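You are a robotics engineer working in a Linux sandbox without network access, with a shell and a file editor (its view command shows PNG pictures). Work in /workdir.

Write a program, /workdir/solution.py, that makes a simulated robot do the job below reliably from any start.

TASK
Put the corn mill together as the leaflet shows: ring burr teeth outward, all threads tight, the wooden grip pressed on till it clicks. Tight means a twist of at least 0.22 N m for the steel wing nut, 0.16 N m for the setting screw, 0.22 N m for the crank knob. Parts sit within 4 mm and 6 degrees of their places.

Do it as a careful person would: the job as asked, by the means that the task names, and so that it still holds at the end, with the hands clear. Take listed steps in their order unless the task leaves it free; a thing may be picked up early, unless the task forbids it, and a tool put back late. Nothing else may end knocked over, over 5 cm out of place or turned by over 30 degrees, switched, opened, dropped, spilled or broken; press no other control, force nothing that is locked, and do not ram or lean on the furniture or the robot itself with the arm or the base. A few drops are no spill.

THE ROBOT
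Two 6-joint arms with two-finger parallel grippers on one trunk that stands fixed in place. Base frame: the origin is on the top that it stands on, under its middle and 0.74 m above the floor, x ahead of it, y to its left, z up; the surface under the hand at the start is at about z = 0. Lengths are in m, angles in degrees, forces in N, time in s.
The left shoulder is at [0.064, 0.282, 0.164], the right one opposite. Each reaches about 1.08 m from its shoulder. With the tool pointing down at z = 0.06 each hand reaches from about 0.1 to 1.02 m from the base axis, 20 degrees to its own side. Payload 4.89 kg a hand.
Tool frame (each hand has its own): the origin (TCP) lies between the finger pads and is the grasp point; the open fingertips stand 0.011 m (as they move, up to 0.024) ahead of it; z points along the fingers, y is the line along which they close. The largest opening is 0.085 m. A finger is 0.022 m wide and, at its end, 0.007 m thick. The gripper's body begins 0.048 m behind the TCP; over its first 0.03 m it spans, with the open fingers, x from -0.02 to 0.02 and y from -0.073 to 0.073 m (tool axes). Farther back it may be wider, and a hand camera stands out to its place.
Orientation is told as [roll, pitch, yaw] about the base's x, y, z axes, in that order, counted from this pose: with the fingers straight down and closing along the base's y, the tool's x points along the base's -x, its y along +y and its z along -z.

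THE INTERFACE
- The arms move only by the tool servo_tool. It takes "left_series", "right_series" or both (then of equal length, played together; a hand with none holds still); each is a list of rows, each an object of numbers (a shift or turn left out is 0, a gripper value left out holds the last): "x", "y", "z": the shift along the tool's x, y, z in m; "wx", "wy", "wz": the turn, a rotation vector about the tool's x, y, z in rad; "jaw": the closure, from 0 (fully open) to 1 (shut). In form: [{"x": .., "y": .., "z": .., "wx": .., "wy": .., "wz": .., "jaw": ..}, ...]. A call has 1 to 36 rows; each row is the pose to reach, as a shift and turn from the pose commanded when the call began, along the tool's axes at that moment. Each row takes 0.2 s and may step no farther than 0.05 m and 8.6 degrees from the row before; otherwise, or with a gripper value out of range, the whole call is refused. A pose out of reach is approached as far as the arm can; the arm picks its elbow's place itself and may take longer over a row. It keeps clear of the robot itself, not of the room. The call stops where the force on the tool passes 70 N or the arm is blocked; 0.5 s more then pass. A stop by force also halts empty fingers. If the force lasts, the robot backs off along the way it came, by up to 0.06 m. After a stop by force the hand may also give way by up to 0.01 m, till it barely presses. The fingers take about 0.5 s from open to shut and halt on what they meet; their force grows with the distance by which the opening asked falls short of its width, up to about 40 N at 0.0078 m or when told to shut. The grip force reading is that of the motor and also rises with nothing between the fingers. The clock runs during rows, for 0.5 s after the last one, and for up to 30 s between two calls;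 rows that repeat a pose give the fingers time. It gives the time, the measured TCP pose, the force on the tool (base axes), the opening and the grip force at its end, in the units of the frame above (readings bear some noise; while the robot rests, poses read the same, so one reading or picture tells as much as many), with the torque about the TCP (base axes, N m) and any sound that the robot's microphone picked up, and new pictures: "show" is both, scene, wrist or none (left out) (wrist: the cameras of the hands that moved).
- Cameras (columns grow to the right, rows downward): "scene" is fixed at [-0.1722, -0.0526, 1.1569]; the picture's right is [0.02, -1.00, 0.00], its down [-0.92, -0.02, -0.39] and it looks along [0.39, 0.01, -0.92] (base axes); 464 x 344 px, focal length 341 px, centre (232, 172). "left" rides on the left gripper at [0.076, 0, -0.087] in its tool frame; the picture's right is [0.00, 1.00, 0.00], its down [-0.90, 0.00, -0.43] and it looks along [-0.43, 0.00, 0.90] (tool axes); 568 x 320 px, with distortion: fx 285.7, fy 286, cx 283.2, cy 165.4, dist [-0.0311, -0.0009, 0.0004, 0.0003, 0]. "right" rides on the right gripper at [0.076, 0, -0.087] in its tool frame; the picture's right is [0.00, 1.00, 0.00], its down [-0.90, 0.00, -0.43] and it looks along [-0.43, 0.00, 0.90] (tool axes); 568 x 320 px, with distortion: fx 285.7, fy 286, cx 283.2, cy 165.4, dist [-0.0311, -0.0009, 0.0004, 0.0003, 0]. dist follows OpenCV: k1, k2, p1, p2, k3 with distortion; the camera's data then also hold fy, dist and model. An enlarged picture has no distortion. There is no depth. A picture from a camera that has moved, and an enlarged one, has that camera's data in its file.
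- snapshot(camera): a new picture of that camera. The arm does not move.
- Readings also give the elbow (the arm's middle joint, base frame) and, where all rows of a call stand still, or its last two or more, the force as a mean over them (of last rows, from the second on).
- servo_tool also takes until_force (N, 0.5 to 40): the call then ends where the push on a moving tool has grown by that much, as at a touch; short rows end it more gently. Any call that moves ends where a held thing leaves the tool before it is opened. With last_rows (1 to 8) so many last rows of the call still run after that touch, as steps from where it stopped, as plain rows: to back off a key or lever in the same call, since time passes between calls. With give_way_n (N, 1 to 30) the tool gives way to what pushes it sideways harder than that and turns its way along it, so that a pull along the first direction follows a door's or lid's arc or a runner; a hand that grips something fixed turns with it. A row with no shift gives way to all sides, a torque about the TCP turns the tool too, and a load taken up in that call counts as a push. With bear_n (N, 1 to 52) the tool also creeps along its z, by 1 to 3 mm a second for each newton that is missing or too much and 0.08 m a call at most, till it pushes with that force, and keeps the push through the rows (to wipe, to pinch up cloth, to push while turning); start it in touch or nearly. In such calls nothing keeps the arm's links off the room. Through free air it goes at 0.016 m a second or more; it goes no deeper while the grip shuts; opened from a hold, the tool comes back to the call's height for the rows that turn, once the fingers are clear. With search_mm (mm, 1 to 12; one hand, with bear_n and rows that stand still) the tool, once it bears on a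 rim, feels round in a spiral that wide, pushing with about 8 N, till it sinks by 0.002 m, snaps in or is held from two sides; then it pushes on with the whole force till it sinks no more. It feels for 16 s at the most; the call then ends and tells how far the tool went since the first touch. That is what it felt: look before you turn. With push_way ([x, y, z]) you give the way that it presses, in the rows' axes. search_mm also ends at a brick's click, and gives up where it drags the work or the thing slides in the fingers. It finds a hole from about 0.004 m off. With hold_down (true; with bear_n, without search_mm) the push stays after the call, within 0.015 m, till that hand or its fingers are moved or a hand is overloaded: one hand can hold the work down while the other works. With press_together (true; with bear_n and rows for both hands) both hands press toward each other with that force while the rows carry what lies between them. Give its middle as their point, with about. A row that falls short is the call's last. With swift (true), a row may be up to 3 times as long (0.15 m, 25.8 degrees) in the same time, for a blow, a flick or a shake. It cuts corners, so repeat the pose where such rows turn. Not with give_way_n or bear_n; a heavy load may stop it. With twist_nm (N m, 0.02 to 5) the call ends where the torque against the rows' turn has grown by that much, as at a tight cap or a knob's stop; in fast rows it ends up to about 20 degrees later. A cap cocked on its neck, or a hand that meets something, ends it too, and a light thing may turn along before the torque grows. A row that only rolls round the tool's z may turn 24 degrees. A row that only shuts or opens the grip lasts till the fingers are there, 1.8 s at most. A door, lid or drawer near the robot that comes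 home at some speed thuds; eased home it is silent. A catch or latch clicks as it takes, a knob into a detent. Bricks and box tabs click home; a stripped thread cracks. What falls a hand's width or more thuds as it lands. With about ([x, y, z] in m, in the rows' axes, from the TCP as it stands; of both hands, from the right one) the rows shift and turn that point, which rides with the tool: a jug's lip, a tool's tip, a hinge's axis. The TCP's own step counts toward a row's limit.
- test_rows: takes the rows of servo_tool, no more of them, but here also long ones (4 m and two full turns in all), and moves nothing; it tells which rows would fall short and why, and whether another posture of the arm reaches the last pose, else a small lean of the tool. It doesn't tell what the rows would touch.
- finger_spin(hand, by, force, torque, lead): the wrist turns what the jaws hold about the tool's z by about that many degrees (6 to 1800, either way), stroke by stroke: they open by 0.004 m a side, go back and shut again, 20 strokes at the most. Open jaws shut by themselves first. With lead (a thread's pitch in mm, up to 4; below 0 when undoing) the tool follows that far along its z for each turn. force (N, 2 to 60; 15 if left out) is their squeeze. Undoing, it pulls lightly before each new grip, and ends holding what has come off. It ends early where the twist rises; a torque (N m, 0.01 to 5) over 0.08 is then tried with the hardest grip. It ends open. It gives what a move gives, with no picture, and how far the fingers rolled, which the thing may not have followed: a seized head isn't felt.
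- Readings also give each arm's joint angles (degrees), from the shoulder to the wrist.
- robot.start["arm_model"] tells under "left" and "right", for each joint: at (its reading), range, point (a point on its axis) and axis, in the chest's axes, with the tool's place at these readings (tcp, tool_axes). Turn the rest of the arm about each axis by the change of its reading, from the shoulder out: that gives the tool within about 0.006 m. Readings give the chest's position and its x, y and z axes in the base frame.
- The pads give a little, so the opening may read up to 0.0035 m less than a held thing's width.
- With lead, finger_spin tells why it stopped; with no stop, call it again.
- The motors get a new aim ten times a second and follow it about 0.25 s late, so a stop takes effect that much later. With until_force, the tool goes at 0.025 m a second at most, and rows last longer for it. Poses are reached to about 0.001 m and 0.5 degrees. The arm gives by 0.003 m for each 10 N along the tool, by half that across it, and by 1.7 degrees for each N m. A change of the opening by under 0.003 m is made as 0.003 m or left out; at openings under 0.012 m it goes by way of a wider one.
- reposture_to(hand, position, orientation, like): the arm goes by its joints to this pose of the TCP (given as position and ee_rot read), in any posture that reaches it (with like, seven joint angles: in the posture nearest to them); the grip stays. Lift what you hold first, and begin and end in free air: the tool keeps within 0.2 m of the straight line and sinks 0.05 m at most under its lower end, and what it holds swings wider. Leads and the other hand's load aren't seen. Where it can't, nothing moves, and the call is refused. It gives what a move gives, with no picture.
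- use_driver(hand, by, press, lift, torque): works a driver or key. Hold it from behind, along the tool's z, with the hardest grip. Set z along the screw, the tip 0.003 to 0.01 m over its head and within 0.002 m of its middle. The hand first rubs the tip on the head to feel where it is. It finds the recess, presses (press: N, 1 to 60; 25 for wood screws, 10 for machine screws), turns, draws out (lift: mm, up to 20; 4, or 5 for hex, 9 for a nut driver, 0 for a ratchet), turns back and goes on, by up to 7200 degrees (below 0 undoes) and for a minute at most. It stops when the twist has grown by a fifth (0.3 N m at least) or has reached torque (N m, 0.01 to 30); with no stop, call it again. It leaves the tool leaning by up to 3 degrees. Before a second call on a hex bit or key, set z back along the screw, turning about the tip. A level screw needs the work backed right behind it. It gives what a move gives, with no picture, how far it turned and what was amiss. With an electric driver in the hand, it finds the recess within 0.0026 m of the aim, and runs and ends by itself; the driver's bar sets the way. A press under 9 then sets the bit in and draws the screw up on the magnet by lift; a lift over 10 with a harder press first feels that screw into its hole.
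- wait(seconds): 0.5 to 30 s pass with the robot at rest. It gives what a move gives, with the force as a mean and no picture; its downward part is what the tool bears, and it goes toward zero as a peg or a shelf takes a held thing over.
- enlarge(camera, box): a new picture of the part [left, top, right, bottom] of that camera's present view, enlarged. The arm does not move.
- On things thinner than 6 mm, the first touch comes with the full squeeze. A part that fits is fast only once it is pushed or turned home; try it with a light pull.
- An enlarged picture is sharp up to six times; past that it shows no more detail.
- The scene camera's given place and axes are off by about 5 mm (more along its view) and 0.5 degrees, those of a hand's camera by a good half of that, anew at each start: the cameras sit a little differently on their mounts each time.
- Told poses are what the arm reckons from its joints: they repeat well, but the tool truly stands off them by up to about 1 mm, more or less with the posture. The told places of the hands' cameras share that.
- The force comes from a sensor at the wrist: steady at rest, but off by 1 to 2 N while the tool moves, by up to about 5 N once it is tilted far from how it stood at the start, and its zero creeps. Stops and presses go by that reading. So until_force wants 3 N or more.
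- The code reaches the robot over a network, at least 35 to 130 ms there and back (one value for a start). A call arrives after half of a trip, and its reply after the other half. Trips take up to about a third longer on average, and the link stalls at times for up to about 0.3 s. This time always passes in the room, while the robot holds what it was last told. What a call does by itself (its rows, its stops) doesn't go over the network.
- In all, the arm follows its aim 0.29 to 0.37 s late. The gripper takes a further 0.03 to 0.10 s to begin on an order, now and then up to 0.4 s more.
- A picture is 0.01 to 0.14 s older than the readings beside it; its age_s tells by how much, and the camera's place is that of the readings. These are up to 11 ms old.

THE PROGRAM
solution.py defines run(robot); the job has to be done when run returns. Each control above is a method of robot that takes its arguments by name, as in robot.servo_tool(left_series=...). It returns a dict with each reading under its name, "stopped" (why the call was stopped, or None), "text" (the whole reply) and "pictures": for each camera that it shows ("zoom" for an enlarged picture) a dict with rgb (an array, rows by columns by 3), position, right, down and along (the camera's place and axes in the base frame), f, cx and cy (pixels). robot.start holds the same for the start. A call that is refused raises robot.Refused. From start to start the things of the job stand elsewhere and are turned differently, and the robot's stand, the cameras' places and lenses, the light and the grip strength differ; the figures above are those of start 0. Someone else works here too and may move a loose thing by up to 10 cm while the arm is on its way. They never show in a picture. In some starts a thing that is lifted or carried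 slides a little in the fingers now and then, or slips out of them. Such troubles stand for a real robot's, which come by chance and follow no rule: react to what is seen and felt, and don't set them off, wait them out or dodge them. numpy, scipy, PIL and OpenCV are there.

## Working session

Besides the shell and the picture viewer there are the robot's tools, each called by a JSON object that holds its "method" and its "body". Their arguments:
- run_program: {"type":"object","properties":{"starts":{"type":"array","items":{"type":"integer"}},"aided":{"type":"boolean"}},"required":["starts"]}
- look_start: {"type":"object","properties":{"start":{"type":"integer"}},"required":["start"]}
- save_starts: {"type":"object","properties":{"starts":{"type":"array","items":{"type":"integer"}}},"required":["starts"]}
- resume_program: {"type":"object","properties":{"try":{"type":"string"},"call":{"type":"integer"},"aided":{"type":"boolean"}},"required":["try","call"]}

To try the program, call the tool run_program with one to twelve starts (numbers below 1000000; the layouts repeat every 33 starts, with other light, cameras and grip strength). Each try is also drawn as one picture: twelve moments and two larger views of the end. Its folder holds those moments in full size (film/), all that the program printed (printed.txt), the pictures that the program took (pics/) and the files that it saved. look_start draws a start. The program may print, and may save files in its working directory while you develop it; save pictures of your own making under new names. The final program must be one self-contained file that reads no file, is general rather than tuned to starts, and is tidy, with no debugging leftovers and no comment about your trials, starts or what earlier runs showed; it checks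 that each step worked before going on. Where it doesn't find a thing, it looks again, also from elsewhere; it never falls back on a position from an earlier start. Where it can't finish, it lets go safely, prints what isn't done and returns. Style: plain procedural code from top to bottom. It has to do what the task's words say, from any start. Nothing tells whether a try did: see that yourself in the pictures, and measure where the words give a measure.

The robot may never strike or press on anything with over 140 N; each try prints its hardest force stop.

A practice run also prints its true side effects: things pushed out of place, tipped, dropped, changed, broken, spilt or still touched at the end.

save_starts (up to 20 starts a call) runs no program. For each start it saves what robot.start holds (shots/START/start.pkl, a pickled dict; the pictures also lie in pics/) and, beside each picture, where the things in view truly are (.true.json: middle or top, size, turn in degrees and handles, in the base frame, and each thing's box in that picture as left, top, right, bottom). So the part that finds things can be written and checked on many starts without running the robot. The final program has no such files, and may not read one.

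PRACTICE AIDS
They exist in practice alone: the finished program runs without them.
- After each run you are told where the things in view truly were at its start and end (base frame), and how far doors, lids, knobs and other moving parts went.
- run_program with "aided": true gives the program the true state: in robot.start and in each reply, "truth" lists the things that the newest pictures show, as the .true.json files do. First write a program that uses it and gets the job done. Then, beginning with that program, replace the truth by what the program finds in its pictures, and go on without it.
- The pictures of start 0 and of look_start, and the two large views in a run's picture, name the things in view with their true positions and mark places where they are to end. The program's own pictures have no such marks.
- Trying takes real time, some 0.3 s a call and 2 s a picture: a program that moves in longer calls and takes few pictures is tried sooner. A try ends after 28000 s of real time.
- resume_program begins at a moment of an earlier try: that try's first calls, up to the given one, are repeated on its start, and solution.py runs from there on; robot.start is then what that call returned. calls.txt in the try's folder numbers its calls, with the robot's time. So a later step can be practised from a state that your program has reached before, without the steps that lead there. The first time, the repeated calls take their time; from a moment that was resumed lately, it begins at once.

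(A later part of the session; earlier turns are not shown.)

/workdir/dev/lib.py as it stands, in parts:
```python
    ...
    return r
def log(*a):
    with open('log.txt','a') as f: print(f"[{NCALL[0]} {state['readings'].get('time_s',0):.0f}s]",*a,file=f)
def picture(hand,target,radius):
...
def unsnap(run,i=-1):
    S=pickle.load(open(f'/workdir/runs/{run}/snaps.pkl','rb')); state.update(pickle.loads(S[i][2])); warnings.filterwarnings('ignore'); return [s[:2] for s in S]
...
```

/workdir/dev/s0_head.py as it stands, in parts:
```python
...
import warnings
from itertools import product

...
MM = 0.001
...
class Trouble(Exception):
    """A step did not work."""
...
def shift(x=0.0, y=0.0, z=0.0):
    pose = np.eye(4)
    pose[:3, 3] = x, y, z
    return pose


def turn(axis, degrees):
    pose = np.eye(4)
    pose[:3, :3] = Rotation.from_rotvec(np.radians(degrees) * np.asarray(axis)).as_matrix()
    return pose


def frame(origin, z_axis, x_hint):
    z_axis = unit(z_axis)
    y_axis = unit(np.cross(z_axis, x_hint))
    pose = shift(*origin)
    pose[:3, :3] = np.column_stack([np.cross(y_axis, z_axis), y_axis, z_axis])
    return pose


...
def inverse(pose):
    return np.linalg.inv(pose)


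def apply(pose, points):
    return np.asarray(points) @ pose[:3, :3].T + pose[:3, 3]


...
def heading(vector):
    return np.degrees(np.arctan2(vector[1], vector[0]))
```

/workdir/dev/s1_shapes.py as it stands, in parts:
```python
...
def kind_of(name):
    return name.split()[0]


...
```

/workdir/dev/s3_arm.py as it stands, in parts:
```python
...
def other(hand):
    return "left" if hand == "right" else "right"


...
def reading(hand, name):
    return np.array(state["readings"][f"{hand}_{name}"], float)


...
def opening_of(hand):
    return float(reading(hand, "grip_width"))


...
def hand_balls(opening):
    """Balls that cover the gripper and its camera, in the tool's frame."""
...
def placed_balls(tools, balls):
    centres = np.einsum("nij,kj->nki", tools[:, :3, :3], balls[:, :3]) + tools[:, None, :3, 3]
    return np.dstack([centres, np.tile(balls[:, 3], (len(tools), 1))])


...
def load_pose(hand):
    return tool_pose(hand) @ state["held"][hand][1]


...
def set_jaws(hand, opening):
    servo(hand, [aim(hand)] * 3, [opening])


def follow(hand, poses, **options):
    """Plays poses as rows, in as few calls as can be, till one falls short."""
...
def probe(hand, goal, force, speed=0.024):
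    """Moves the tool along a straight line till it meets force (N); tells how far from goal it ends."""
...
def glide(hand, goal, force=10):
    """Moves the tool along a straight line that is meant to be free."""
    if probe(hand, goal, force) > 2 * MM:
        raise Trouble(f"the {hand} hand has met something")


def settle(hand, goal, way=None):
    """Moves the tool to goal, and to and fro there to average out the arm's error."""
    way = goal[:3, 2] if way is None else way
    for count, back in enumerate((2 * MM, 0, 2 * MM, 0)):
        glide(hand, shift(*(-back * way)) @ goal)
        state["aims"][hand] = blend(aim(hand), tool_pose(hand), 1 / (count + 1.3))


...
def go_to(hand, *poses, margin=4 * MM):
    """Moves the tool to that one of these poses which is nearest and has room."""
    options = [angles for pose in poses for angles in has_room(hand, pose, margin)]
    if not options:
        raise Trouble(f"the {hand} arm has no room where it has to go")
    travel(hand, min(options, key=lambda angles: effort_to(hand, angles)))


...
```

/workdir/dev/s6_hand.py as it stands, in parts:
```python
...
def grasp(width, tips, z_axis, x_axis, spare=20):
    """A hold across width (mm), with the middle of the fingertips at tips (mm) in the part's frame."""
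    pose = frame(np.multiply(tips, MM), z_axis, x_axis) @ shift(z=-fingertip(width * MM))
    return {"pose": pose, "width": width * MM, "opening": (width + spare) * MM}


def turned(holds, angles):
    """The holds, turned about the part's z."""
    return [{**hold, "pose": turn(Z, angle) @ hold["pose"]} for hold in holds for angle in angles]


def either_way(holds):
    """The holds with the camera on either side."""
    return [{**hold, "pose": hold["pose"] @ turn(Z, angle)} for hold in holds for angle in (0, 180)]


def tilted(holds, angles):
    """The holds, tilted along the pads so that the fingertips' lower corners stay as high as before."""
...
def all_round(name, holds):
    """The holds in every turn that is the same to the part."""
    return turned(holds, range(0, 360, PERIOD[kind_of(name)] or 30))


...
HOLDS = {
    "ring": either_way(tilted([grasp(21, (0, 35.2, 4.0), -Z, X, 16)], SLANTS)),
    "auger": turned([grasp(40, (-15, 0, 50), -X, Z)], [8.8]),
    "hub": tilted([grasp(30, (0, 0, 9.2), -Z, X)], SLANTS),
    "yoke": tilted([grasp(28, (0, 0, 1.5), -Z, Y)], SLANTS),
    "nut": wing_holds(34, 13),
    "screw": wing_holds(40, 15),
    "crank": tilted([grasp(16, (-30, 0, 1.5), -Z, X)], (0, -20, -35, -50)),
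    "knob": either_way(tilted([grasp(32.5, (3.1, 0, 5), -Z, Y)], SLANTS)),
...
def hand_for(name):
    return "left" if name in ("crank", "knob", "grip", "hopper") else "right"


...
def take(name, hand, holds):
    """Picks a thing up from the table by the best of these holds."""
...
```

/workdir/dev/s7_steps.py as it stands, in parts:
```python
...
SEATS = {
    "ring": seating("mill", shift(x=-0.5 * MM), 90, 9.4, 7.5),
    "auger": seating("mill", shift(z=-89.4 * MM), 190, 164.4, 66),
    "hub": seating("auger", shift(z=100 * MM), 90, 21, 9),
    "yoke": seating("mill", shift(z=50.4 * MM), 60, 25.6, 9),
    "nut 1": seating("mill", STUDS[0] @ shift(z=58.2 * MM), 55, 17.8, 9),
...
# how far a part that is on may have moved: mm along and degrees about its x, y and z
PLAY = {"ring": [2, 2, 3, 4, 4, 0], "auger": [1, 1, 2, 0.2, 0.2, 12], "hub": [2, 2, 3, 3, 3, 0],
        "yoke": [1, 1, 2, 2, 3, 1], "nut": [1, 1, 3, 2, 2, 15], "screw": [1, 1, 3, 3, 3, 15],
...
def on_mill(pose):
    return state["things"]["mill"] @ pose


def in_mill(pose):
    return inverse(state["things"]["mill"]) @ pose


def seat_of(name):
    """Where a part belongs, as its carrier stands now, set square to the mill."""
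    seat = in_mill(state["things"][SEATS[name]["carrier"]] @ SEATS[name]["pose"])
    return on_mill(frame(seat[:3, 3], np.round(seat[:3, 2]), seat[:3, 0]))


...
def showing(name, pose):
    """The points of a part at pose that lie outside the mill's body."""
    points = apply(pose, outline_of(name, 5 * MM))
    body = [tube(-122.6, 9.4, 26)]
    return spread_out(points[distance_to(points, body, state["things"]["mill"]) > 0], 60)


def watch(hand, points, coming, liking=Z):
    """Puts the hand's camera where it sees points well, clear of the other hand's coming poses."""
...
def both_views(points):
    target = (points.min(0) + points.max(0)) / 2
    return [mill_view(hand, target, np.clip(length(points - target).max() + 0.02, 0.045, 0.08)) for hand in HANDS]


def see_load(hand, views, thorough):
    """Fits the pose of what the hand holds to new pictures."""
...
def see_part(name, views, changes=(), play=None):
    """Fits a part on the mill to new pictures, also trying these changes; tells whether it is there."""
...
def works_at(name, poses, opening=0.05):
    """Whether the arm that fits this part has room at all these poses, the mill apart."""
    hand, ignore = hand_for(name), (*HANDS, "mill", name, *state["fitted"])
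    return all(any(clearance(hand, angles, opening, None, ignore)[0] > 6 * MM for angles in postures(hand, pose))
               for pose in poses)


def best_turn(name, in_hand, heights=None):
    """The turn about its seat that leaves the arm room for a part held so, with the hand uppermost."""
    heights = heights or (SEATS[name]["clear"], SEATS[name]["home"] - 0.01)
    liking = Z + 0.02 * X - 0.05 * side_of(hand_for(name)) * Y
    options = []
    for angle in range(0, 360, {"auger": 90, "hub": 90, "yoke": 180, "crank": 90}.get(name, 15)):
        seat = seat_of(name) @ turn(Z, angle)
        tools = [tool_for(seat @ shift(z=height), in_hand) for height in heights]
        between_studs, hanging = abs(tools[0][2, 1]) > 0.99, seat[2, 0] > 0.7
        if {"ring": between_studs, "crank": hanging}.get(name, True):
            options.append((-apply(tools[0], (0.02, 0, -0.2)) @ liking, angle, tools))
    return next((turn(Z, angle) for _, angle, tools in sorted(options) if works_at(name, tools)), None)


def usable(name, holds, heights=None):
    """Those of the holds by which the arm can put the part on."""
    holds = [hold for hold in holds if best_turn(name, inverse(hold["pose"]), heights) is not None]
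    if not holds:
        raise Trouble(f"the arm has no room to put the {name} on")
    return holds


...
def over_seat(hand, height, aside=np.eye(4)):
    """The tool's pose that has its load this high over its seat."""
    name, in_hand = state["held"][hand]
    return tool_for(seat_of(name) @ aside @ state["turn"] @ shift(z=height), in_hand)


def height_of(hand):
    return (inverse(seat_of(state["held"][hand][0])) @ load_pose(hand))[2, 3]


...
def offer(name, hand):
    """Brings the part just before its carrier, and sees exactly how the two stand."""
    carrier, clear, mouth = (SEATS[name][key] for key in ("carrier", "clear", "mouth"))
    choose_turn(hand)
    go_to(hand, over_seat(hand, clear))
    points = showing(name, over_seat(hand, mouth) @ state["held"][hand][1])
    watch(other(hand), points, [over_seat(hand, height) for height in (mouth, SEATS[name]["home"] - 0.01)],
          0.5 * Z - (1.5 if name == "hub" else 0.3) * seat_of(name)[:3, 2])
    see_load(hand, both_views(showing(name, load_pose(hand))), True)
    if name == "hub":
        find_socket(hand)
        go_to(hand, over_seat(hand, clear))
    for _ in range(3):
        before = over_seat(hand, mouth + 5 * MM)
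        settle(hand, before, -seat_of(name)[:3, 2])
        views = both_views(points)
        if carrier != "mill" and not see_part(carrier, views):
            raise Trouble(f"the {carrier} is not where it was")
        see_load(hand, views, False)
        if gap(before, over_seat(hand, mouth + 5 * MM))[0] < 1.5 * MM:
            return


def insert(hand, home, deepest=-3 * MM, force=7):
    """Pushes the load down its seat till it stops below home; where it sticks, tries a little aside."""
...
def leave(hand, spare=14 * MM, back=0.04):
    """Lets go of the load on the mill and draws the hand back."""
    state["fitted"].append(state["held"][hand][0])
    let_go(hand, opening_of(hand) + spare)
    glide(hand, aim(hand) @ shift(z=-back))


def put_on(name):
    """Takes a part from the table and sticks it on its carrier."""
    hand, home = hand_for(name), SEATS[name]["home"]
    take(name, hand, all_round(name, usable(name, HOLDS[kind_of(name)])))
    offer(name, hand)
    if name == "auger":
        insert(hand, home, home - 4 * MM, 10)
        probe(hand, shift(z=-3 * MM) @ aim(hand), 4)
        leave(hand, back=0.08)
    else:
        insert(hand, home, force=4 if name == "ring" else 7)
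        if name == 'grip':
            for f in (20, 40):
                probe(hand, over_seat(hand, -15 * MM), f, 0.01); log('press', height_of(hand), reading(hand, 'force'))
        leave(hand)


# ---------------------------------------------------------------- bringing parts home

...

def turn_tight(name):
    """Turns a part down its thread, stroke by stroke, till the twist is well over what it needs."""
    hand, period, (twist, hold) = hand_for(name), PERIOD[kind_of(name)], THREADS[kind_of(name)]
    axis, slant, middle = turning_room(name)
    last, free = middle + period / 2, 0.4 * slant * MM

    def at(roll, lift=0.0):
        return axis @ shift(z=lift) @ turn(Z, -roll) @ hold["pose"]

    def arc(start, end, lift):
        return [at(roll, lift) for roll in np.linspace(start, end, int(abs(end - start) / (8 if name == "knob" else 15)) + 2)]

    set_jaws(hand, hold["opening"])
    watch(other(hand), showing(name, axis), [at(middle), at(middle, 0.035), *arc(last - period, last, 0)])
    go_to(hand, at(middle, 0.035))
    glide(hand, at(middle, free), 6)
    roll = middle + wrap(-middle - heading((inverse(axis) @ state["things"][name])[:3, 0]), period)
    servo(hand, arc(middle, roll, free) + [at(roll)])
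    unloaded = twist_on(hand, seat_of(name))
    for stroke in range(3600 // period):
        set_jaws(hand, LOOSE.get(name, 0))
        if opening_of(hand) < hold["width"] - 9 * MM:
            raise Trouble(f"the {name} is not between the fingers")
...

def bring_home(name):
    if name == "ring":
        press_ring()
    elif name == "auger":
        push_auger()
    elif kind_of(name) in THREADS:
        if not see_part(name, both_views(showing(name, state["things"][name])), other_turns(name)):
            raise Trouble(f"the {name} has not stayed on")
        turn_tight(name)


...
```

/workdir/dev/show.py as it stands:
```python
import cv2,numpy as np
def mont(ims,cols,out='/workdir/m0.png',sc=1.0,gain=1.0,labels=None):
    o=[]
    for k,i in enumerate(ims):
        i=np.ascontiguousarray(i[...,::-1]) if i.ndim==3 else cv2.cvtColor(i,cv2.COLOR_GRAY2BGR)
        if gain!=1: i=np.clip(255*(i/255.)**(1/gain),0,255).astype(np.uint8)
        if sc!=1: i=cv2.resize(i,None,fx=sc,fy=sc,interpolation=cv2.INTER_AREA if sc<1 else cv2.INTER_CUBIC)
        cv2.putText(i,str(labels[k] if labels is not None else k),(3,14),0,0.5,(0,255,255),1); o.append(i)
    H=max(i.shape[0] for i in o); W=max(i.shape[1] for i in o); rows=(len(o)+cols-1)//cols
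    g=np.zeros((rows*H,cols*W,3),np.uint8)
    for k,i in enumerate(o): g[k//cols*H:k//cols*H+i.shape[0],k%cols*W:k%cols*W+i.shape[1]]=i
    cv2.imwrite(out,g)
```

View /workdir/runs/033_start1/film.png

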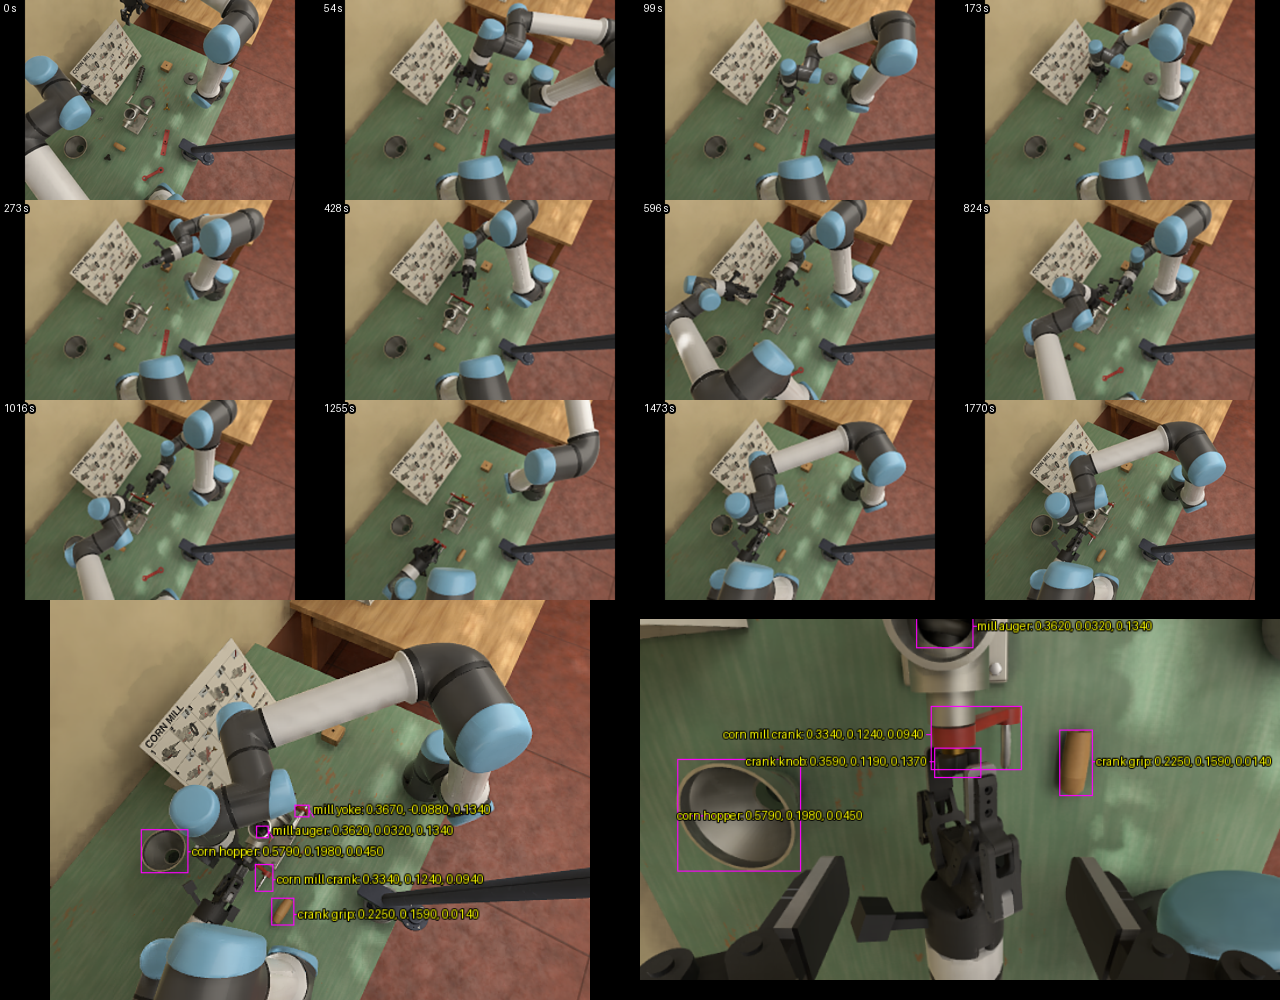

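```bash
cd /workdir/dev && cat v.py | head -20; python v.py 033_start1 113 114 143 144 577 578 --o --s0.8 --c2
```

```text
"""v.py run ids... : montage with overlays"""
from lib import *
import sys
a=[x for x in sys.argv[2:] if not x.startswith('--')]; o={x[2]:x[3:] for x in sys.argv if x.startswith('--')}
L,T,M=load(glob.glob(f'/workdir/runs/{sys.argv[1]}*/views.pkl')[0]); print([v['id'] for v in L])
sel=[v for v in L if str(v['id']) in a] if a and not a[0].startswith('-') else L[int(a[0]) if a else 0:]
ims=[]
for v in sel:
    th=[(shape_of(n),p) for n,p in v['things'].items()]+[(shape_of(x[0]),v['fingers'][HANDS.index(h)][1]@x[1]) for h,x in v['held'].items() if x]
    ims.append(overlay(v,th if 'o' in o else [],sc=1))
mont(ims,int(o.get('c',3)),sc=float(o.get('s',0.85)),labels=[v['id'] for v in sel])
[2, 4, 7, 9, 11, 13, 16, 19, 22, 24, 26, 28, 31, 34, 37, 49, 50, 55, 56, 64, 65, 71, 83, 84, 89, 90, 103, 104, 113, 114, 121, 135, 136, 137, 143, 144, 149, 150, 168, 169, 175, 188, 189, 194, 195, 199, 200, 205, 218, 219, 224, 225, 229, 230, 303, 304, 310, 323, 324, 329, 330, 334, 335, 396, 397, 406, 419, 420, 425, 426, 431, 432, 436, 437, 500, 501, 506, 522, 540, 556, 571, 572, 577, 578, 583, 584, 588, 589, 595, 607, 608, 613, 614, 619, 620, 624, 625]
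```

View /workdir/m0.png

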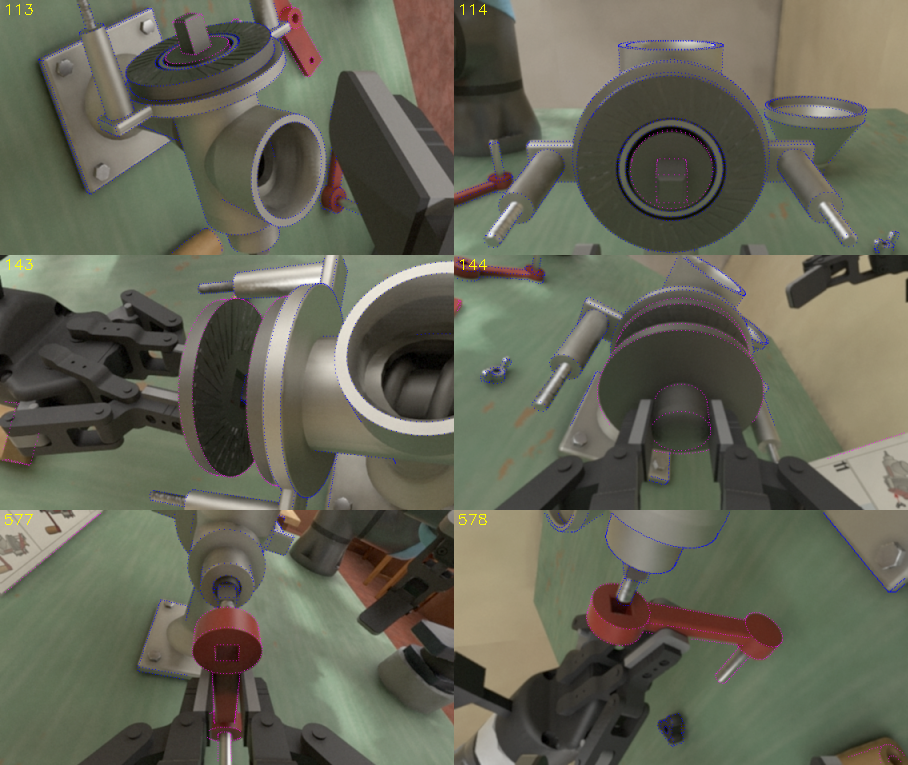

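```bash
cd /workdir && cat > dev/t.py <<'EOF'
from lib import *
from collections import Counter,defaultdict
unsnap('031_start1')
for h in HANDS: state['readings'][h+'_joint angles']=np.array([-45,-20,0,85,65,90,0.])
H={'flat':grasp(16,(-30,0,1.5),-Z,X)}
for t in (-25,-38):H[f'up{t}']=tilted([grasp(16,(-42,0,1.5),-Z,X)],[t])[0]
for t in (35,50,60):H[f'upflip{t}']=tilted([grasp(16,(-42,0,1.5),-Z,-X)],[t])[0]
for a in (-30,30):
  for t in (0,-20,-35):H[f'hub{a},{t}']=tilted(turned([grasp(32,(0,0,1.5),-Z,X,14)],[a]),[t])[0]
for k,h in H.items():
    b=placed_balls(h['pose'][None],hand_balls(h['opening'])); print(k,round((b[...,2]-b[...,3]).min()*1e3,1),h['pose'][:3,2].round(2),end='; ')
rng=np.random.default_rng(0); C=Counter(); N=0
for i in range(400):
    d,s,yaw=rng.uniform(.31,.367),rng.uniform(-.12,.12),rng.uniform(-7,7)
    mill=turn(Z,yaw)@shift(d,s)@turn(Z,-90)@RESTING['mill']
    state['things']={'mill':mill,'auger':mill@SEATS['auger']['pose']}; state['fitted']=['auger']
    if best_turn('crank',inverse(H['flat']['pose'])) is not None: continue
    N+=1
    for k,h in H.items(): C[k]+=best_turn('crank',inverse(h['pose'])) is not None
print(N,C)
EOF
cd dev && python t.py
```

```text
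flat 2.9 [ 0.  0. -1.]; up-25 3.9 [-0.42  0.   -0.91]; up-38 4.0 [-0.62  0.   -0.79]; upflip35 4.0 [-0.57  0.   -0.82]; upflip50 3.8 [-0.77  0.   -0.64]; upflip60 3.5 [-0.87  0.   -0.5 ]; hub-30,0 3.3 [ 0.  0. -1.]; hub-30,-20 4.2 [-0.3   0.17 -0.94]; hub-30,-35 4.4 [-0.5   0.29 -0.82]; hub30,0 3.3 [ 0.  0. -1.]; hub30,-20 4.2 [-0.3  -0.17 -0.94]; hub30,-35 4.4 [-0.5  -0.29 -0.82]; 44 Counter({'hub30,-35': 40, 'upflip60': 34, 'hub30,-20': 21, 'upflip50': 18, 'up-38': 5, 'upflip35': 3, 'up-25': 2, 'hub30,0': 2, 'hub-30,0': 1, 'flat': 0, 'hub-30,-20': 0, 'hub-30,-35': 0})
```

```bash
cd /workdir && python - <<'EOF'
p='/workdir/dev/s6_hand.py'; s=open(p).read()
s=s.replace('''    "crank": tilted([grasp(16, (-30, 0, 1.5), -Z, X)], (0, -20, -35, -50)),''','''    "crank": [grasp(16, (-30, 0, 1.5), -Z, X), *tilted([grasp(16, (-30, 0, 1.5), -Z, -X)], (0, -15))],''')
open(p,'w').write(s)
p='/workdir/dev/s7_steps.py'; s=open(p).read()
s=s.replace('''        between_studs, hanging = abs(tools[0][2, 1]) > 0.99, seat[2, 0] > 0.7
        if {"ring": between_studs, "crank": hanging}.get(name, True):
            options.append((-apply(tools[0], (0.02, 0, -0.2)) @ liking, angle, tools))''','''        between_studs, down_or_away = abs(tools[0][2, 1]) > 0.99, seat[2, 0] > seat[0, 0]
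        if {"ring": between_studs, "crank": down_or_away}.get(name, True):
            options.append((-apply(tools[0], (0.04, 0, -0.2)) @ liking, angle, tools))''')
s=s.replace('''"auger": [1, 1, 2, 0.2, 0.2, 12]''','''"auger": [0.7, 0.7, 0.7, 0.1, 0.1, 5]''')
s=s.replace('''        if carrier != "mill" and not see_part(carrier, views):''','''        if carrier != "mill" and name != "hub" and not see_part(carrier, views):''')
old=s[s.index("def put_on("):s.index("# ---------------------------------------------------------------- bringing parts home")]
new='''def lower_crank(crank, slack):
    """Swings the left hand round the mill's axis till the crank hangs plumb, as far as the arm has room."""
    def swung(pose, angle):
        return on_mill(turn(Z, angle) @ in_mill(pose))

    off = heading(in_mill(crank)[:3, 0])
    angles = list(takewhile(lambda angle: works_at(state["held"]["left"][0], [swung(aim("left"), angle)]),
                            np.linspace(0, -off, int(abs(off) / 2) + 2)))
    log('lower', off, angles[-1:])
    if abs(off) > slack and angles:
        follow("left", [swung(aim("left"), angle) for angle in angles], until_force=20)
        for name in {"auger", "hub", "crank"} & set(state["things"]):
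            state["things"][name] = swung(state["things"][name], angles[-1])


def put_on(name):
    """Takes a part from the table and sticks it on its carrier."""
    hand, home = hand_for(name), SEATS[name]["home"]
    holds = usable(name, HOLDS[kind_of(name)])
    take(name, hand, holds[:1] if name == "crank" else all_round(name, holds))
    offer(name, hand)
    if name == "auger":
        insert(hand, home, home - 4 * MM, 10)
        probe(hand, shift(z=-3 * MM) @ aim(hand), 4)
    else:
        insert(hand, home, force=4 if name == "ring" else 7)
    if name == "crank":
        lower_crank(load_pose(hand), 25)
    if name == "grip":
        for f in (15, 15, 15, 12):
            probe(hand, over_seat(hand, -25 * MM), f, 0.01); log('press', height_of(hand), reading(hand, 'force'), opening_of(hand))
            if 'click' in state['readings']['text']: break
        glide(hand, over_seat(hand, 0), 40)
        see_load(hand, both_views(showing(name, load_pose(hand))), True)
        lower_crank(state["things"]["crank"], 1)
    leave(hand, back=0.08 if name == "auger" else 0.04)


'''
s=s.replace(old,new)
s=s.replace('''    watch(other(hand), showing(name, axis), [at(middle), at(middle, 0.035), *arc(last - period, last, 0)])
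''','''    if name != "knob":
        watch(other(hand), showing(name, axis), [at(middle), at(middle, 0.035), *arc(last - period, last, 0)])
''')
s=s.replace('''def bring_home(name):''','''def tighten_knob():
    """Turns the crank knob tight while the right hand keeps the auger from turning, by the hub burr's boss."""
    hold = grasp(30, (-4, 0, 20.8), apply(turn(Y, -15), -X), Z, 16)
    seat = frame(state["things"]["hub"][:3, 3], seat_of("hub")[:3, 2], Z)
    set_jaws("right", hold["opening"])
    go_to("right", *[seat @ each["pose"] @ shift(z=-0.06) for each in either_way([hold])])
    above = aim("right")
    settle("right", above @ shift(z=0.01))
    glide("right", above @ shift(z=0.06), 6)
    set_jaws("right", 0)
    log('boss', opening_of('right'), reading('right', 'force'))
    if abs(opening_of("right") - hold["width"]) > 3 * MM:
        raise Trouble("the hub burr is not between the fingers")
    turn_tight("knob")
    set_jaws("right", hold["opening"])
    glide("right", above)
    watch("right", showing("knob", state["things"]["knob"]), [aim("left")])


def bring_home(name):''')
s=s.replace('''        turn_tight(name)

''','''        if name == "knob":
            tighten_knob()
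        else:
            turn_tight(name)

''')
open(p,'w').write(s)
p='/workdir/dev/s0_head.py'; s=open(p).read()
s=s.replace("import product","import product, takewhile"); open(p,'w').write(s)
p='/workdir/dev/lib.py'; s=open(p).read()
s=s.replace('''def log(*a):
''','''import time; T0=time.time()
def log(*a):
    if a[0] in('DONE','TROUBLE','found'): a=(*a,f"wall {time.time()-T0:.0f} cpu {time.process_time():.0f} robot {state['readings'].get('time_s',0):.0f}")
''')
open(p,'w').write(s)
EOF
cd dev && python -c "
from lib import *
print(apply(turn(Y, -15), -X))" && python t_room.py 60 | grep -E 'crank|knob'
```

```text
[-0.9659  0.     -0.2588]
crank {0: 51, 1: 9}
knob {0: 54, 3: 1, 2: 5}
turn knob {0: 47, 1: 3, 2: 2, 22: 1, 3: 4, 9: 2, 18: 1}
```

{"method": "run_program", "body": {"starts": [1,14,15], "aided": true}}

```text
start 1: the program ran to its end; ended at 1332 s after 599 calls; force stops 0; side effects: corn knob is still touched; picture: runs/034_start1/film.png
truly, at the start (base frame, m): ring burr middle [0.367, -0.13, 0.005], turned 148.0 degrees; mill auger middle [0.504, -0.244, 0.02], turned 19.0 degrees; hub burr middle [0.222, -0.421, 0.015], turned -121.0 degrees; mill yoke middle [0.149, 0.024, 0.01], turned 20.0 degrees; corn mill crank middle [0.117, 0.204, 0.03], turned -123.0 degrees; corn hopper middle [0.53, 0.305, 0.045], turned 65.0 degrees; steel wing nut middle [0.553, 0.108, 0.009], turned 37.0 degrees; setting screw middle [0.252, -0.167, 0.009], turned -152.0 degrees; crank knob middle [0.375, 0.261, 0.01], turned -70.0 degrees; crank grip middle [0.353, 0.183, 0.015], turned -2.0 degrees; leaflet middle [0.681, -0.186, 0.133], turned -87.0 degrees; screw block middle [0.399, -0.408, 0.018], turned -88.0 degrees
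truly, at the end (base frame, m): ring burr middle [0.364, -0.033, 0.134], turned 2.0 degrees; mill auger middle [0.361, 0.032, 0.134], turned 1.0 degrees; hub burr middle [0.365, -0.055, 0.134], turned 2.0 degrees; mill yoke middle [0.367, -0.088, 0.134], turned 84.0 degrees; corn mill crank middle [0.354, 0.125, 0.088], turned 1.0 degrees; corn hopper middle [0.58, 0.199, 0.045], turned 65.0 degrees; steel wing nut middle [0.429, -0.093, 0.135], turned 2.0 degrees; setting screw middle [0.367, -0.094, 0.134], turned 2.0 degrees; crank knob middle [0.358, 0.143, 0.137], turned 2.0 degrees; crank grip middle [0.224, 0.158, 0.014], turned -5.0 degrees

start 14: the program ran to its end; ended at 1042 s after 490 calls; force stops 0; side effects: none; picture: runs/034_start14/film.png
truly, at the start (base frame, m): ring burr middle [0.132, -0.111, 0.005], turned -143.0 degrees; mill auger middle [0.419, -0.159, 0.02], turned 19.0 degrees; hub burr middle [0.145, -0.254, 0.015], turned -4.0 degrees; mill yoke middle [0.305, -0.109, 0.01], turned -6.0 degrees; corn mill crank middle [0.137, 0.072, 0.03], turned 87.0 degrees; corn hopper middle [0.512, 0.288, 0.045], turned -141.0 degrees; steel wing nut middle [0.453, 0.17, 0.009], turned -112.0 degrees; setting screw middle [0.39, -0.319, 0.009], turned -62.0 degrees; crank knob middle [0.418, 0.005, 0.01], turned -20.0 degrees; crank grip middle [0.314, 0.497, 0.015], turned -16.0 degrees; leaflet middle [0.616, -0.134, 0.133], turned -93.0 degrees
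truly, at the end (base frame, m): ring burr middle [0.337, 0.062, 0.134], turned -7.0 degrees; mill auger middle [0.345, 0.129, 0.134], turned -117.0 degrees; hub burr middle [0.334, 0.042, 0.134], turned -7.0 degrees; mill yoke middle [0.33, 0.008, 0.134], turned 44.0 degrees; corn mill crank middle [0.137, 0.072, 0.03], turned 87.0 degrees; corn hopper middle [0.512, 0.288, 0.045], turned -141.0 degrees; steel wing nut middle [0.391, -0.007, 0.135], turned -7.0 degrees; setting screw middle [0.359, -0.162, 0.012], turned -91.0 degrees; crank knob middle [0.567, 0.414, 0.01], turned 116.0 degrees; crank grip middle [0.314, 0.497, 0.015], turned -16.0 degrees; leaflet middle [0.616, -0.134, 0.133], turned -93.0 degrees

start 15: the program ran to its end; ended at 2027 s after 940 calls; force stops 0; side effects: none; picture: runs/034_start15/film.png
truly, at the start (base frame, m): ring burr middle [0.11, 0.161, 0.005], turned -145.0 degrees; mill auger middle [0.422, -0.131, 0.02], turned 28.0 degrees; hub burr middle [0.113, -0.281, 0.015], turned -138.0 degrees; mill yoke middle [0.185, -0.102, 0.01], turned -53.0 degrees; corn mill crank middle [0.234, 0.298, 0.03], turned -25.0 degrees; corn hopper middle [0.409, 0.242, 0.045], turned -147.0 degrees; steel wing nut middle [0.524, 0.131, 0.009], turned 165.0 degrees; steel wing nut middle [0.312, -0.033, 0.009], turned -9.0 degrees; setting screw middle [0.429, -0.423, 0.009], turned 176.0 degrees; crank knob middle [0.236, 0.205, 0.01], turned 34.0 degrees; crank grip middle [0.383, 0.468, 0.015], turned -156.0 degrees
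truly, at the end (base frame, m): ring burr middle [0.314, 0.027, 0.134], turned 5.0 degrees; mill auger middle [0.308, 0.092, 0.134], turned 5.0 degrees; hub burr middle [0.315, 0.005, 0.134], turned -177.0 degrees; mill yoke middle [0.319, -0.028, 0.134], turned 1.0 degrees; corn mill crank middle [0.294, 0.184, 0.088], turned 4.0 degrees; corn hopper middle [0.231, 0.207, 0.04], turned -127.0 degrees; steel wing nut middle [0.257, -0.041, 0.135], turned 5.0 degrees; steel wing nut middle [0.381, -0.03, 0.135], turned 5.0 degrees; setting screw middle [0.319, -0.034, 0.134], turned 5.0 degrees; crank knob middle [0.303, 0.179, 0.132], turned 5.0 degrees; crank grip middle [0.295, 0.204, 0.014], turned 22.0 degrees
```

```bash
cd /workdir; for r in $(ls runs | tail -3); do echo == $r; grep -E 'DONE|TROUBLE|found' runs/$r/log.txt | cut -c1-150; done
```

```text
== 034_start1
[34 68s] found lea 1 hop 1 yok 2 cra 0 blo 2 gri 0 scr 2 hub 3 rin 1 aug 2 kno 3 nut 1 nut 1 wall 64 cpu 14 robot 68
[65 144s] DONE ring [0.6 0.2] wall 124 cpu 16 robot 144
[114 262s] DONE auger [1.  0.2] wall 214 cpu 19 robot 262
[149 330s] DONE hub [0.9 0.6] wall 273 cpu 22 robot 330
[180 398s] DONE yoke [1.2 0.7] wall 325 cpu 25 robot 398
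[280 624s] DONE nut 1 [0.9 2.8] wall 511 cpu 30 robot 624
[381 850s] DONE nut 2 [0.9 0.9] wall 742 cpu 35 robot 850
[484 1098s] DONE screw [0.7 1.4] wall 995 cpu 41 robot 1098
[576 1286s] DONE crank [1.9 0.5] wall 1161 cpu 48 robot 1286
[599 1332s] TROUBLE the auger is not where it was wall 1203 cpu 50 robot 1332
[599 1332s] TROUBLE the auger is not where it was wall 1203 cpu 50 robot 1332
== 034_start14
[34 66s] found lea 3 hop 0 yok 1 cra 1 blo 0 gri 2 scr 0 hub 2 rin 1 aug 1 kno 4 nut 2 nut 1 wall 64 cpu 14 robot 66
[62 141s] TROUBLE the knob has slipped out of the fingers wall 111 cpu 15 robot 141
[113 249s] DONE ring [0.7 0.1] wall 208 cpu 18 robot 249
[159 345s] DONE auger [0.6 0.1] wall 286 cpu 21 robot 345
[192 404s] DONE hub [0.8 0.4] wall 334 cpu 23 robot 404
[221 461s] DONE yoke [1.4 0.8] wall 379 cpu 26 robot 461
[332 705s] DONE nut 1 [0.5 2.6] wall 585 cpu 31 robot 705
[432 929s] DONE nut 2 [0.5 0.3] wall 805 cpu 35 robot 929
[490 1042s] TROUBLE the screw is nowhere to be seen wall 890 cpu 40 robot 1042
[490 1042s] TROUBLE the screw is nowhere to be seen wall 890 cpu 40 robot 1042
== 034_start15
[34 66s] found lea 6 hop 1 yok 2 cra 1 blo 1 gri 1 scr 2 hub 1 rin 1 aug 1 kno 3 nut 1 nut 1 wall 60 cpu 15 robot 66
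[96 206s] TROUBLE the ring has slipped out of the fingers wall 164 cpu 18 robot 206
[155 341s] DONE ring [0.8 1.4] wall 277 cpu 25 robot 341
[203 449s] DONE auger [0.7 0.2] wall 353 cpu 28 robot 449
[224 500s] TROUBLE the hub has slipped out of the fingers wall 389 cpu 29 robot 500
[262 574s] DONE hub [0.6 0.4] wall 458 cpu 32 robot 574
[293 634s] DONE yoke [1.5 1.4] wall 506 cpu 35 robot 634
[389 847s] DONE nut 1 [0.8 2.3] wall 715 cpu 40 robot 847
[490 1064s] DONE nut 2 [0.7 0.7] wall 918 cpu 45 robot 1064
[590 1293s] DONE screw [2.5 0.8] wall 1152 cpu 50 robot 1293
[603 1322s] TROUBLE the hopper has slipped out of the fingers wall 1175 cpu 52 robot 1322
[664 1452s] DONE crank [1.7 0.1] wall 1306 cpu 56 robot 1452
[678 1485s] TROUBLE the knob has slipped out of the fingers wall 1332 cpu 57 robot 1485
[826 1834s] DONE knob [4.1 0.7] wall 1856 cpu 64 robot 1834
[841 1870s] TROUBLE the grip has slipped out of the fingers wall 1883 cpu 64 robot 1870
[920 1982s] DONE grip [1.2 1.3] wall 2057 cpu 68 robot 1982
[940 2026s] TROUBLE the hopper is nowhere to be seen wall 2093 cpu 72 robot 2026
[940 2026s] TROUBLE the hopper is nowhere to be seen wall 2093 cpu 72 robot 2026
```

```bash
cd /workdir; for r in 034_start14 034_start15; do echo == $r; grep -B3 'slipped' runs/$r/log.txt | grep -v 'close ' | cut -c1-260; done; ./lg 034_start15 'DONE crank' 'close|twists|stroke [0-9] |stroke 1[0-5]' | cut -c1-200
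```

```text
== 034_start14
[58 125s] closed 0.0324 (0.02 0.09 -0.35 | -0.08 0.14 -0.08) [-1.3  1.4  1.5]
[62 136s]   call 62 servo_tool {} ['heard: thud', 'stopped in row 18 (left hand): the held thing left the tool; the commanded pose is now the measured one']
[62 141s] TROUBLE the knob has slipped out of the fingers wall 111 cpu 15 robot 141
== 034_start15
[92 194s] closed 0.0204 (0.45 -0.27 -0.37 | 0.38 -0.21 -0.00) [-1.3 -1.   1.1]
[96 204s]   call 96 servo_tool {} ['heard: thud', 'stopped in row 7 (right hand): the held thing left the tool; the commanded pose is now the measured one']
[96 206s] TROUBLE the ring has slipped out of the fingers wall 164 cpu 18 robot 206
--
[217 478s] closed 0.03 (0.27 -0.43 -0.11 | 0.08 0.02 0.22) [0.8 0.  0.1]
[224 499s]   call 224 reposture_to {'hand': 'right'} ['heard: thud', 'stopped (right hand): the held thing left the tool; the commanded pose is now the measured one']
[224 500s] TROUBLE the hub has slipped out of the fingers wall 389 cpu 29 robot 500
--
[602 1318s] closed 0.0028 (-0.44 0.26 -0.94 | 0.22 -0.16 0.20) [-1.1  0.7  1.2]
[603 1318s]   call 603 servo_tool {'until_force': 20} ['stopped in row 12 (left hand): the held thing left the tool; the commanded pose is now the measured one']
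[603 1322s] TROUBLE the hopper has slipped out of the fingers wall 1175 cpu 52 robot 1322
--
[676 1480s] closed 0.0324 (0.38 -0.04 0.21 | -0.05 0.05 0.21) [ 0.7 -0.5 -0.3]
[678 1483s]   call 678 servo_tool {} ['stopped in row 5 (left hand): the held thing left the tool; the commanded pose is now the measured one']
[678 1485s] TROUBLE the knob has slipped out of the fingers wall 1332 cpu 57 robot 1485
--
[839 1863s] closed 0.0288 (-0.21 0.16 -0.30 | -0.10 0.33 0.14) [0.  0.  0.2]
[841 1866s]   call 841 servo_tool {} ['stopped in row 17 (left hand): the held thing left the tool; the commanded pose is now the measured one']
[841 1870s] TROUBLE the grip has slipped out of the fingers wall 1883 cpu 64 robot 1870
664 DONE crank [1.7 0.1] wall 1306 cpu 56 robot 1452
678 call 678 servo_tool {} ['stopped in row 5 (left hand): the held thing left the tool; the commanded pose is now the measured one']
678 TROUBLE the knob has slipped out of the fingers wall 1332 cpu 57 robot 1485
719 load knob (-0.15 -1.00 -5.18 | 2.26 0.56 -2.89) 0.52 at (1.84 -0.16 -183.89 | 60.23 -162.78 -0.51)
719 truth knob [ -1.6 -2.7 -199.5] -4.0 85
725 see auger (-1.07 0.16 -89.10 | 0.06 -0.16 -66.30) 0.58
725 truth auger [ -1. -0. -61.2] 5.0 90
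725 load knob (-0.45 0.04 -0.34 | 1.11 1.78 -0.20) 0.5 at (0.39 1.10 -159.92 | 57.09 -163.39 -0.70)
725 truth knob [ -3.6 -1.7 -175.5] -2.0 85
726 push (0.28 -0.96 2.07 | -6.46 1.74 75.55) [ 1.2 -1.8 2.4]
730 see knob (-0.09 -0.58 -139.05 | 59.08 -169.92 -1.14) 0.64
730 truth knob [ -2.7 -2.1 -156.4] 5.0 90
738 boss 0.03 [ 2.4 -0.2 0. ]
797 stroke 16 0.0336 [4.4 5.7 0.7] [0.31 0.01 0.41]
800 stroke 17 0.0336 [2.4 3. 1.8] [ 0.41 -0.05 0.46]
803 stroke 18 0.0336 [3.1 2.8 1.9] [0.38 0.14 0.33]
806 stroke 19 0.0332 [2.3 2.6 1.7] [-0.04 -0.14 -0.35]
806 stop 19 -96 0.0332
810 twist -93 0.1 0.0332
814 twist -90 0.16 0.0332
818 twist -87 0.38 0.0332
826 see knob (-0.54 -0.17 -134.08 | 178.78 -15.29 -0.61) 0.6
826 truth knob [ -2.7 -2.5 -149.3] 5.0 90
826 DONE knob [4.1 0.7] wall 1856 cpu 64 robot 1834
827 aside grip left
841 call 841 servo_tool {} ['stopped in row 17 (left hand): the held thing left the tool; the commanded pose is now the measured one']
841 TROUBLE the grip has slipped out of the fingers wall 1883 cpu 64 robot 1870
861 load grip (-1.63 -0.30 -1.28 | -0.08 1.73 0.00) 0.78 at (-89.26 -37.21 -211.28 | 179.48 -10.04 2.33)
861 truth grip [ -88.5 -37.7 -246.9] -178.0 89
867 see crank (-0.12 -0.19 -125.03 | 176.68 30.18 3.65) 0.53
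867 truth crank [ -45.7 -11. -155.7] -175.0 90
867 load grip (-1.59 -0.04 -0.15 | 0.05 0.14 -0.00) 0.79 at (-89.64 -37.71 -187.37 | -179.55 9.82 -0.49)
867 truth grip [ -88.6 -37.7 -223.8] -176.0 90
873 see crank (-1.10 -0.07 -125.99 | 176.30 30.20 7.13) 0.5
873 truth crank [ -45.7 -11. -155.7] -175.0 90
873 load grip (0.59 -0.05 -0.11 | 0.07 -0.06 0.00) 0.76 at (-88.60 -31.70 -191.45 | -179.01 16.65 -0.16)
873 truth grip [ -87.5 -32. -227.3] -175.0 90
879 see crank (-1.20 -0.20 -125.70 | 176.21 29.72 11.19) 0.47
879 truth crank [ -45.7 -11. -155.7] -175.0 90
879 load grip (0.14 0.05 -0.30 | 0.05 -0.16 0.00) 0.75 at (-88.29 -32.29 -196.41 | -179.10 16.02 0.81)
879 truth grip [ -88.5 -32.5 -233.3] -175.0 91
880 push (-0.59 0.32 33.87 | 0.15 -0.19 29.52) [-1.1 -0.1 0.2]
882 push (0.60 -0.53 32.97 | -0.43 -0.10 30.47) [-0.2 -0.2 1.9]
884 push (0.09 -0.08 33.00 | -0.03 0.17 29.92) [-0.2 0.5 1.5]
886 push (0.15 1.37 33.03 | -0.08 0.37 30.03) [ 0. -0.4 2.4]
888 push (-0.23 0.12 33.29 | 0.12 -0.13 30.08) [0.2 0.6 1.7]
890 push (-0.78 -0.29 33.23 | 0.10 -0.10 29.62) [-0.5 -0.2 1.7]
892 push (0.40 -0.72 33.10 | 0.02 -0.04 30.09) [-0.8 0.6 1.8]
894 push (-0.15 -0.80 33.17 | -0.11 0.26 30.11) [-0.4 -0.3 2.3]
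896 push (1.21 1.45 33.19 | -0.11 -0.26 30.17) [-0.4 0.3 2.9]
898 push (-0.90 1.36 33.35 | 0.19 0.11 29.63) [ 0.7 -0.3 2.1]
900 push (-1.24 0.23 33.11 | 0.10 -0.34 30.16) [-0.3 0.4 2. ]
902 push (-0.77 -1.42 33.03 | 0.02 0.37 30.03) [-0.9 0.4 2.6]
904 push (0.49 -1.29 33.02 | -0.01 -0.15 30.18) [-0.6 -0.6 2.8]
906 push (1.80 0.02 33.22 | -0.21 0.08 29.64) [0.3 0.7 2.5]
908 push (0.04 2.26 -3.25 | 0.41 -0.32 30.16) [ 0.2 -0.1 1.7]
909 press -0.013032968563545605 [-0.1 2. 6.3] 0.0284
910 press -0.012890123418994093 [-0.2 6.6 3.3] 0.0284
911 press -0.013036373696735631 [-0.5 3.7 -0.2] 0.0284
912 press -0.013089226016237687 [ 0.2 3.2 -0.1] 0.0284
915 load grip (0.49 -0.41 0.59 | -0.79 -0.74 -0.01) 0.85 at (-88.65 -31.11 -150.52 | 178.59 -16.60 -1.32)
915 truth grip [ -88.7 -31.5 -186.2] -174.0 91
915 lower 19.2782178500977 [np.float64(-19.2782178500977)]
920 see grip (-94.37 -0.95 -150.48 | -173.68 46.49 -2.40) 0.34
920 truth grip [-120.6 3.7 -174.3] 22.0 88
920 DONE grip [1.2 1.3] wall 2057 cpu 68 robot 1982
940 TROUBLE the hopper is nowhere to be seen wall 2093 cpu 72 robot 2026
940 TROUBLE the hopper is nowhere to be seen wall 2093 cpu 72 robot 2026
```

View /workdir/runs/034_start15/film.png

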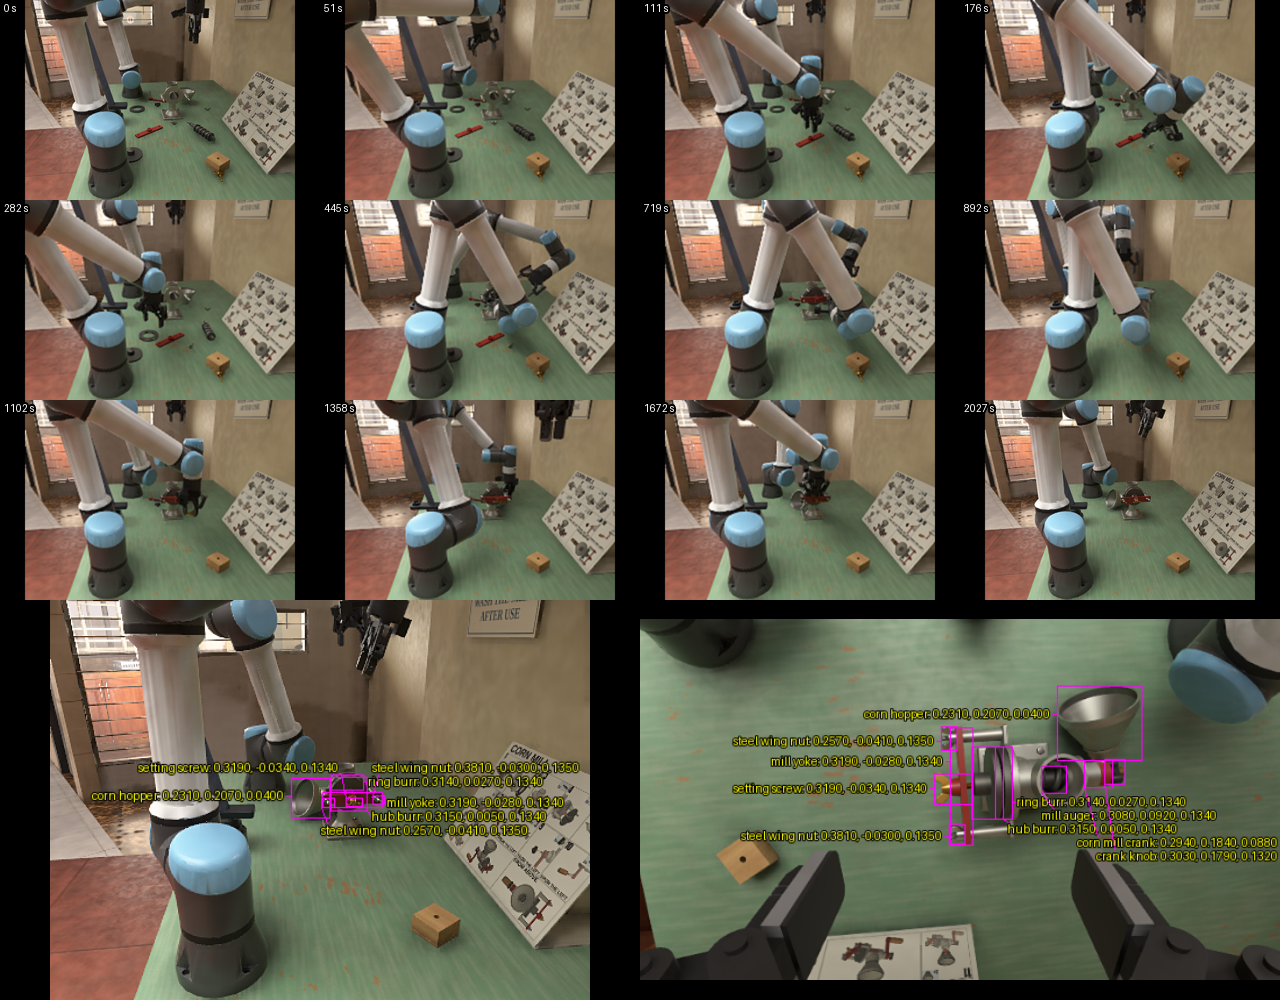

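```bash
cd /workdir && ./lg 034_start14 'DONE nut 2' 'twists' | cut -c1-200; ./lg 034_start1 'DONE crank' | tail -5; cd dev; python v.py 034_start14 -16 --o --s0.55 --c4 >/dev/null
```

```text
432 DONE nut 2 [0.5 0.3] wall 805 cpu 35 robot 929
433 aside screw right
440 close screw (-0.18 0.04 -0.35 | -0.02 -0.02 0.00) 0.78 [ -4.8 -9.4 0. 139.9 130.6 90.1 -33.2]
447 closed 0.0074 (-0.18 -0.06 -0.48 | 0.10 -0.07 0.16) [-0.4 -0.5 0.5]
457 close screw (-2.13 0.04 -0.20 | 0.07 1.12 -0.04) 0.56 [ 16.3 -6.1 0. 137.4 131.2 89.8 -73.6]
464 closed 0.0035 (-0.38 0.01 0.10 | 0.05 -0.07 -0.02) [ 0.3 -0.2 0.3]
470 close screw (-3.12 -0.03 -0.07 | 0.02 -3.66 -0.01) 0.21 [ 16.3 -5.9 0. 137.2 131.1 89.9 -72.5]
490 TROUBLE the screw is nowhere to be seen wall 890 cpu 40 robot 1042
490 TROUBLE the screw is nowhere to be seen wall 890 cpu 40 robot 1042
593 truth knob [ 1.8 -0. -199.4] 2.0 90
599 see auger (-0.21 0.41 -90.39 | 0.10 0.20 -5.43) 0.43
599 truth auger [ -0.9 0.1 -60.3] 1.0 90
599 TROUBLE the auger is not where it was wall 1203 cpu 50 robot 1332
599 TROUBLE the auger is not where it was wall 1203 cpu 50 robot 1332
```

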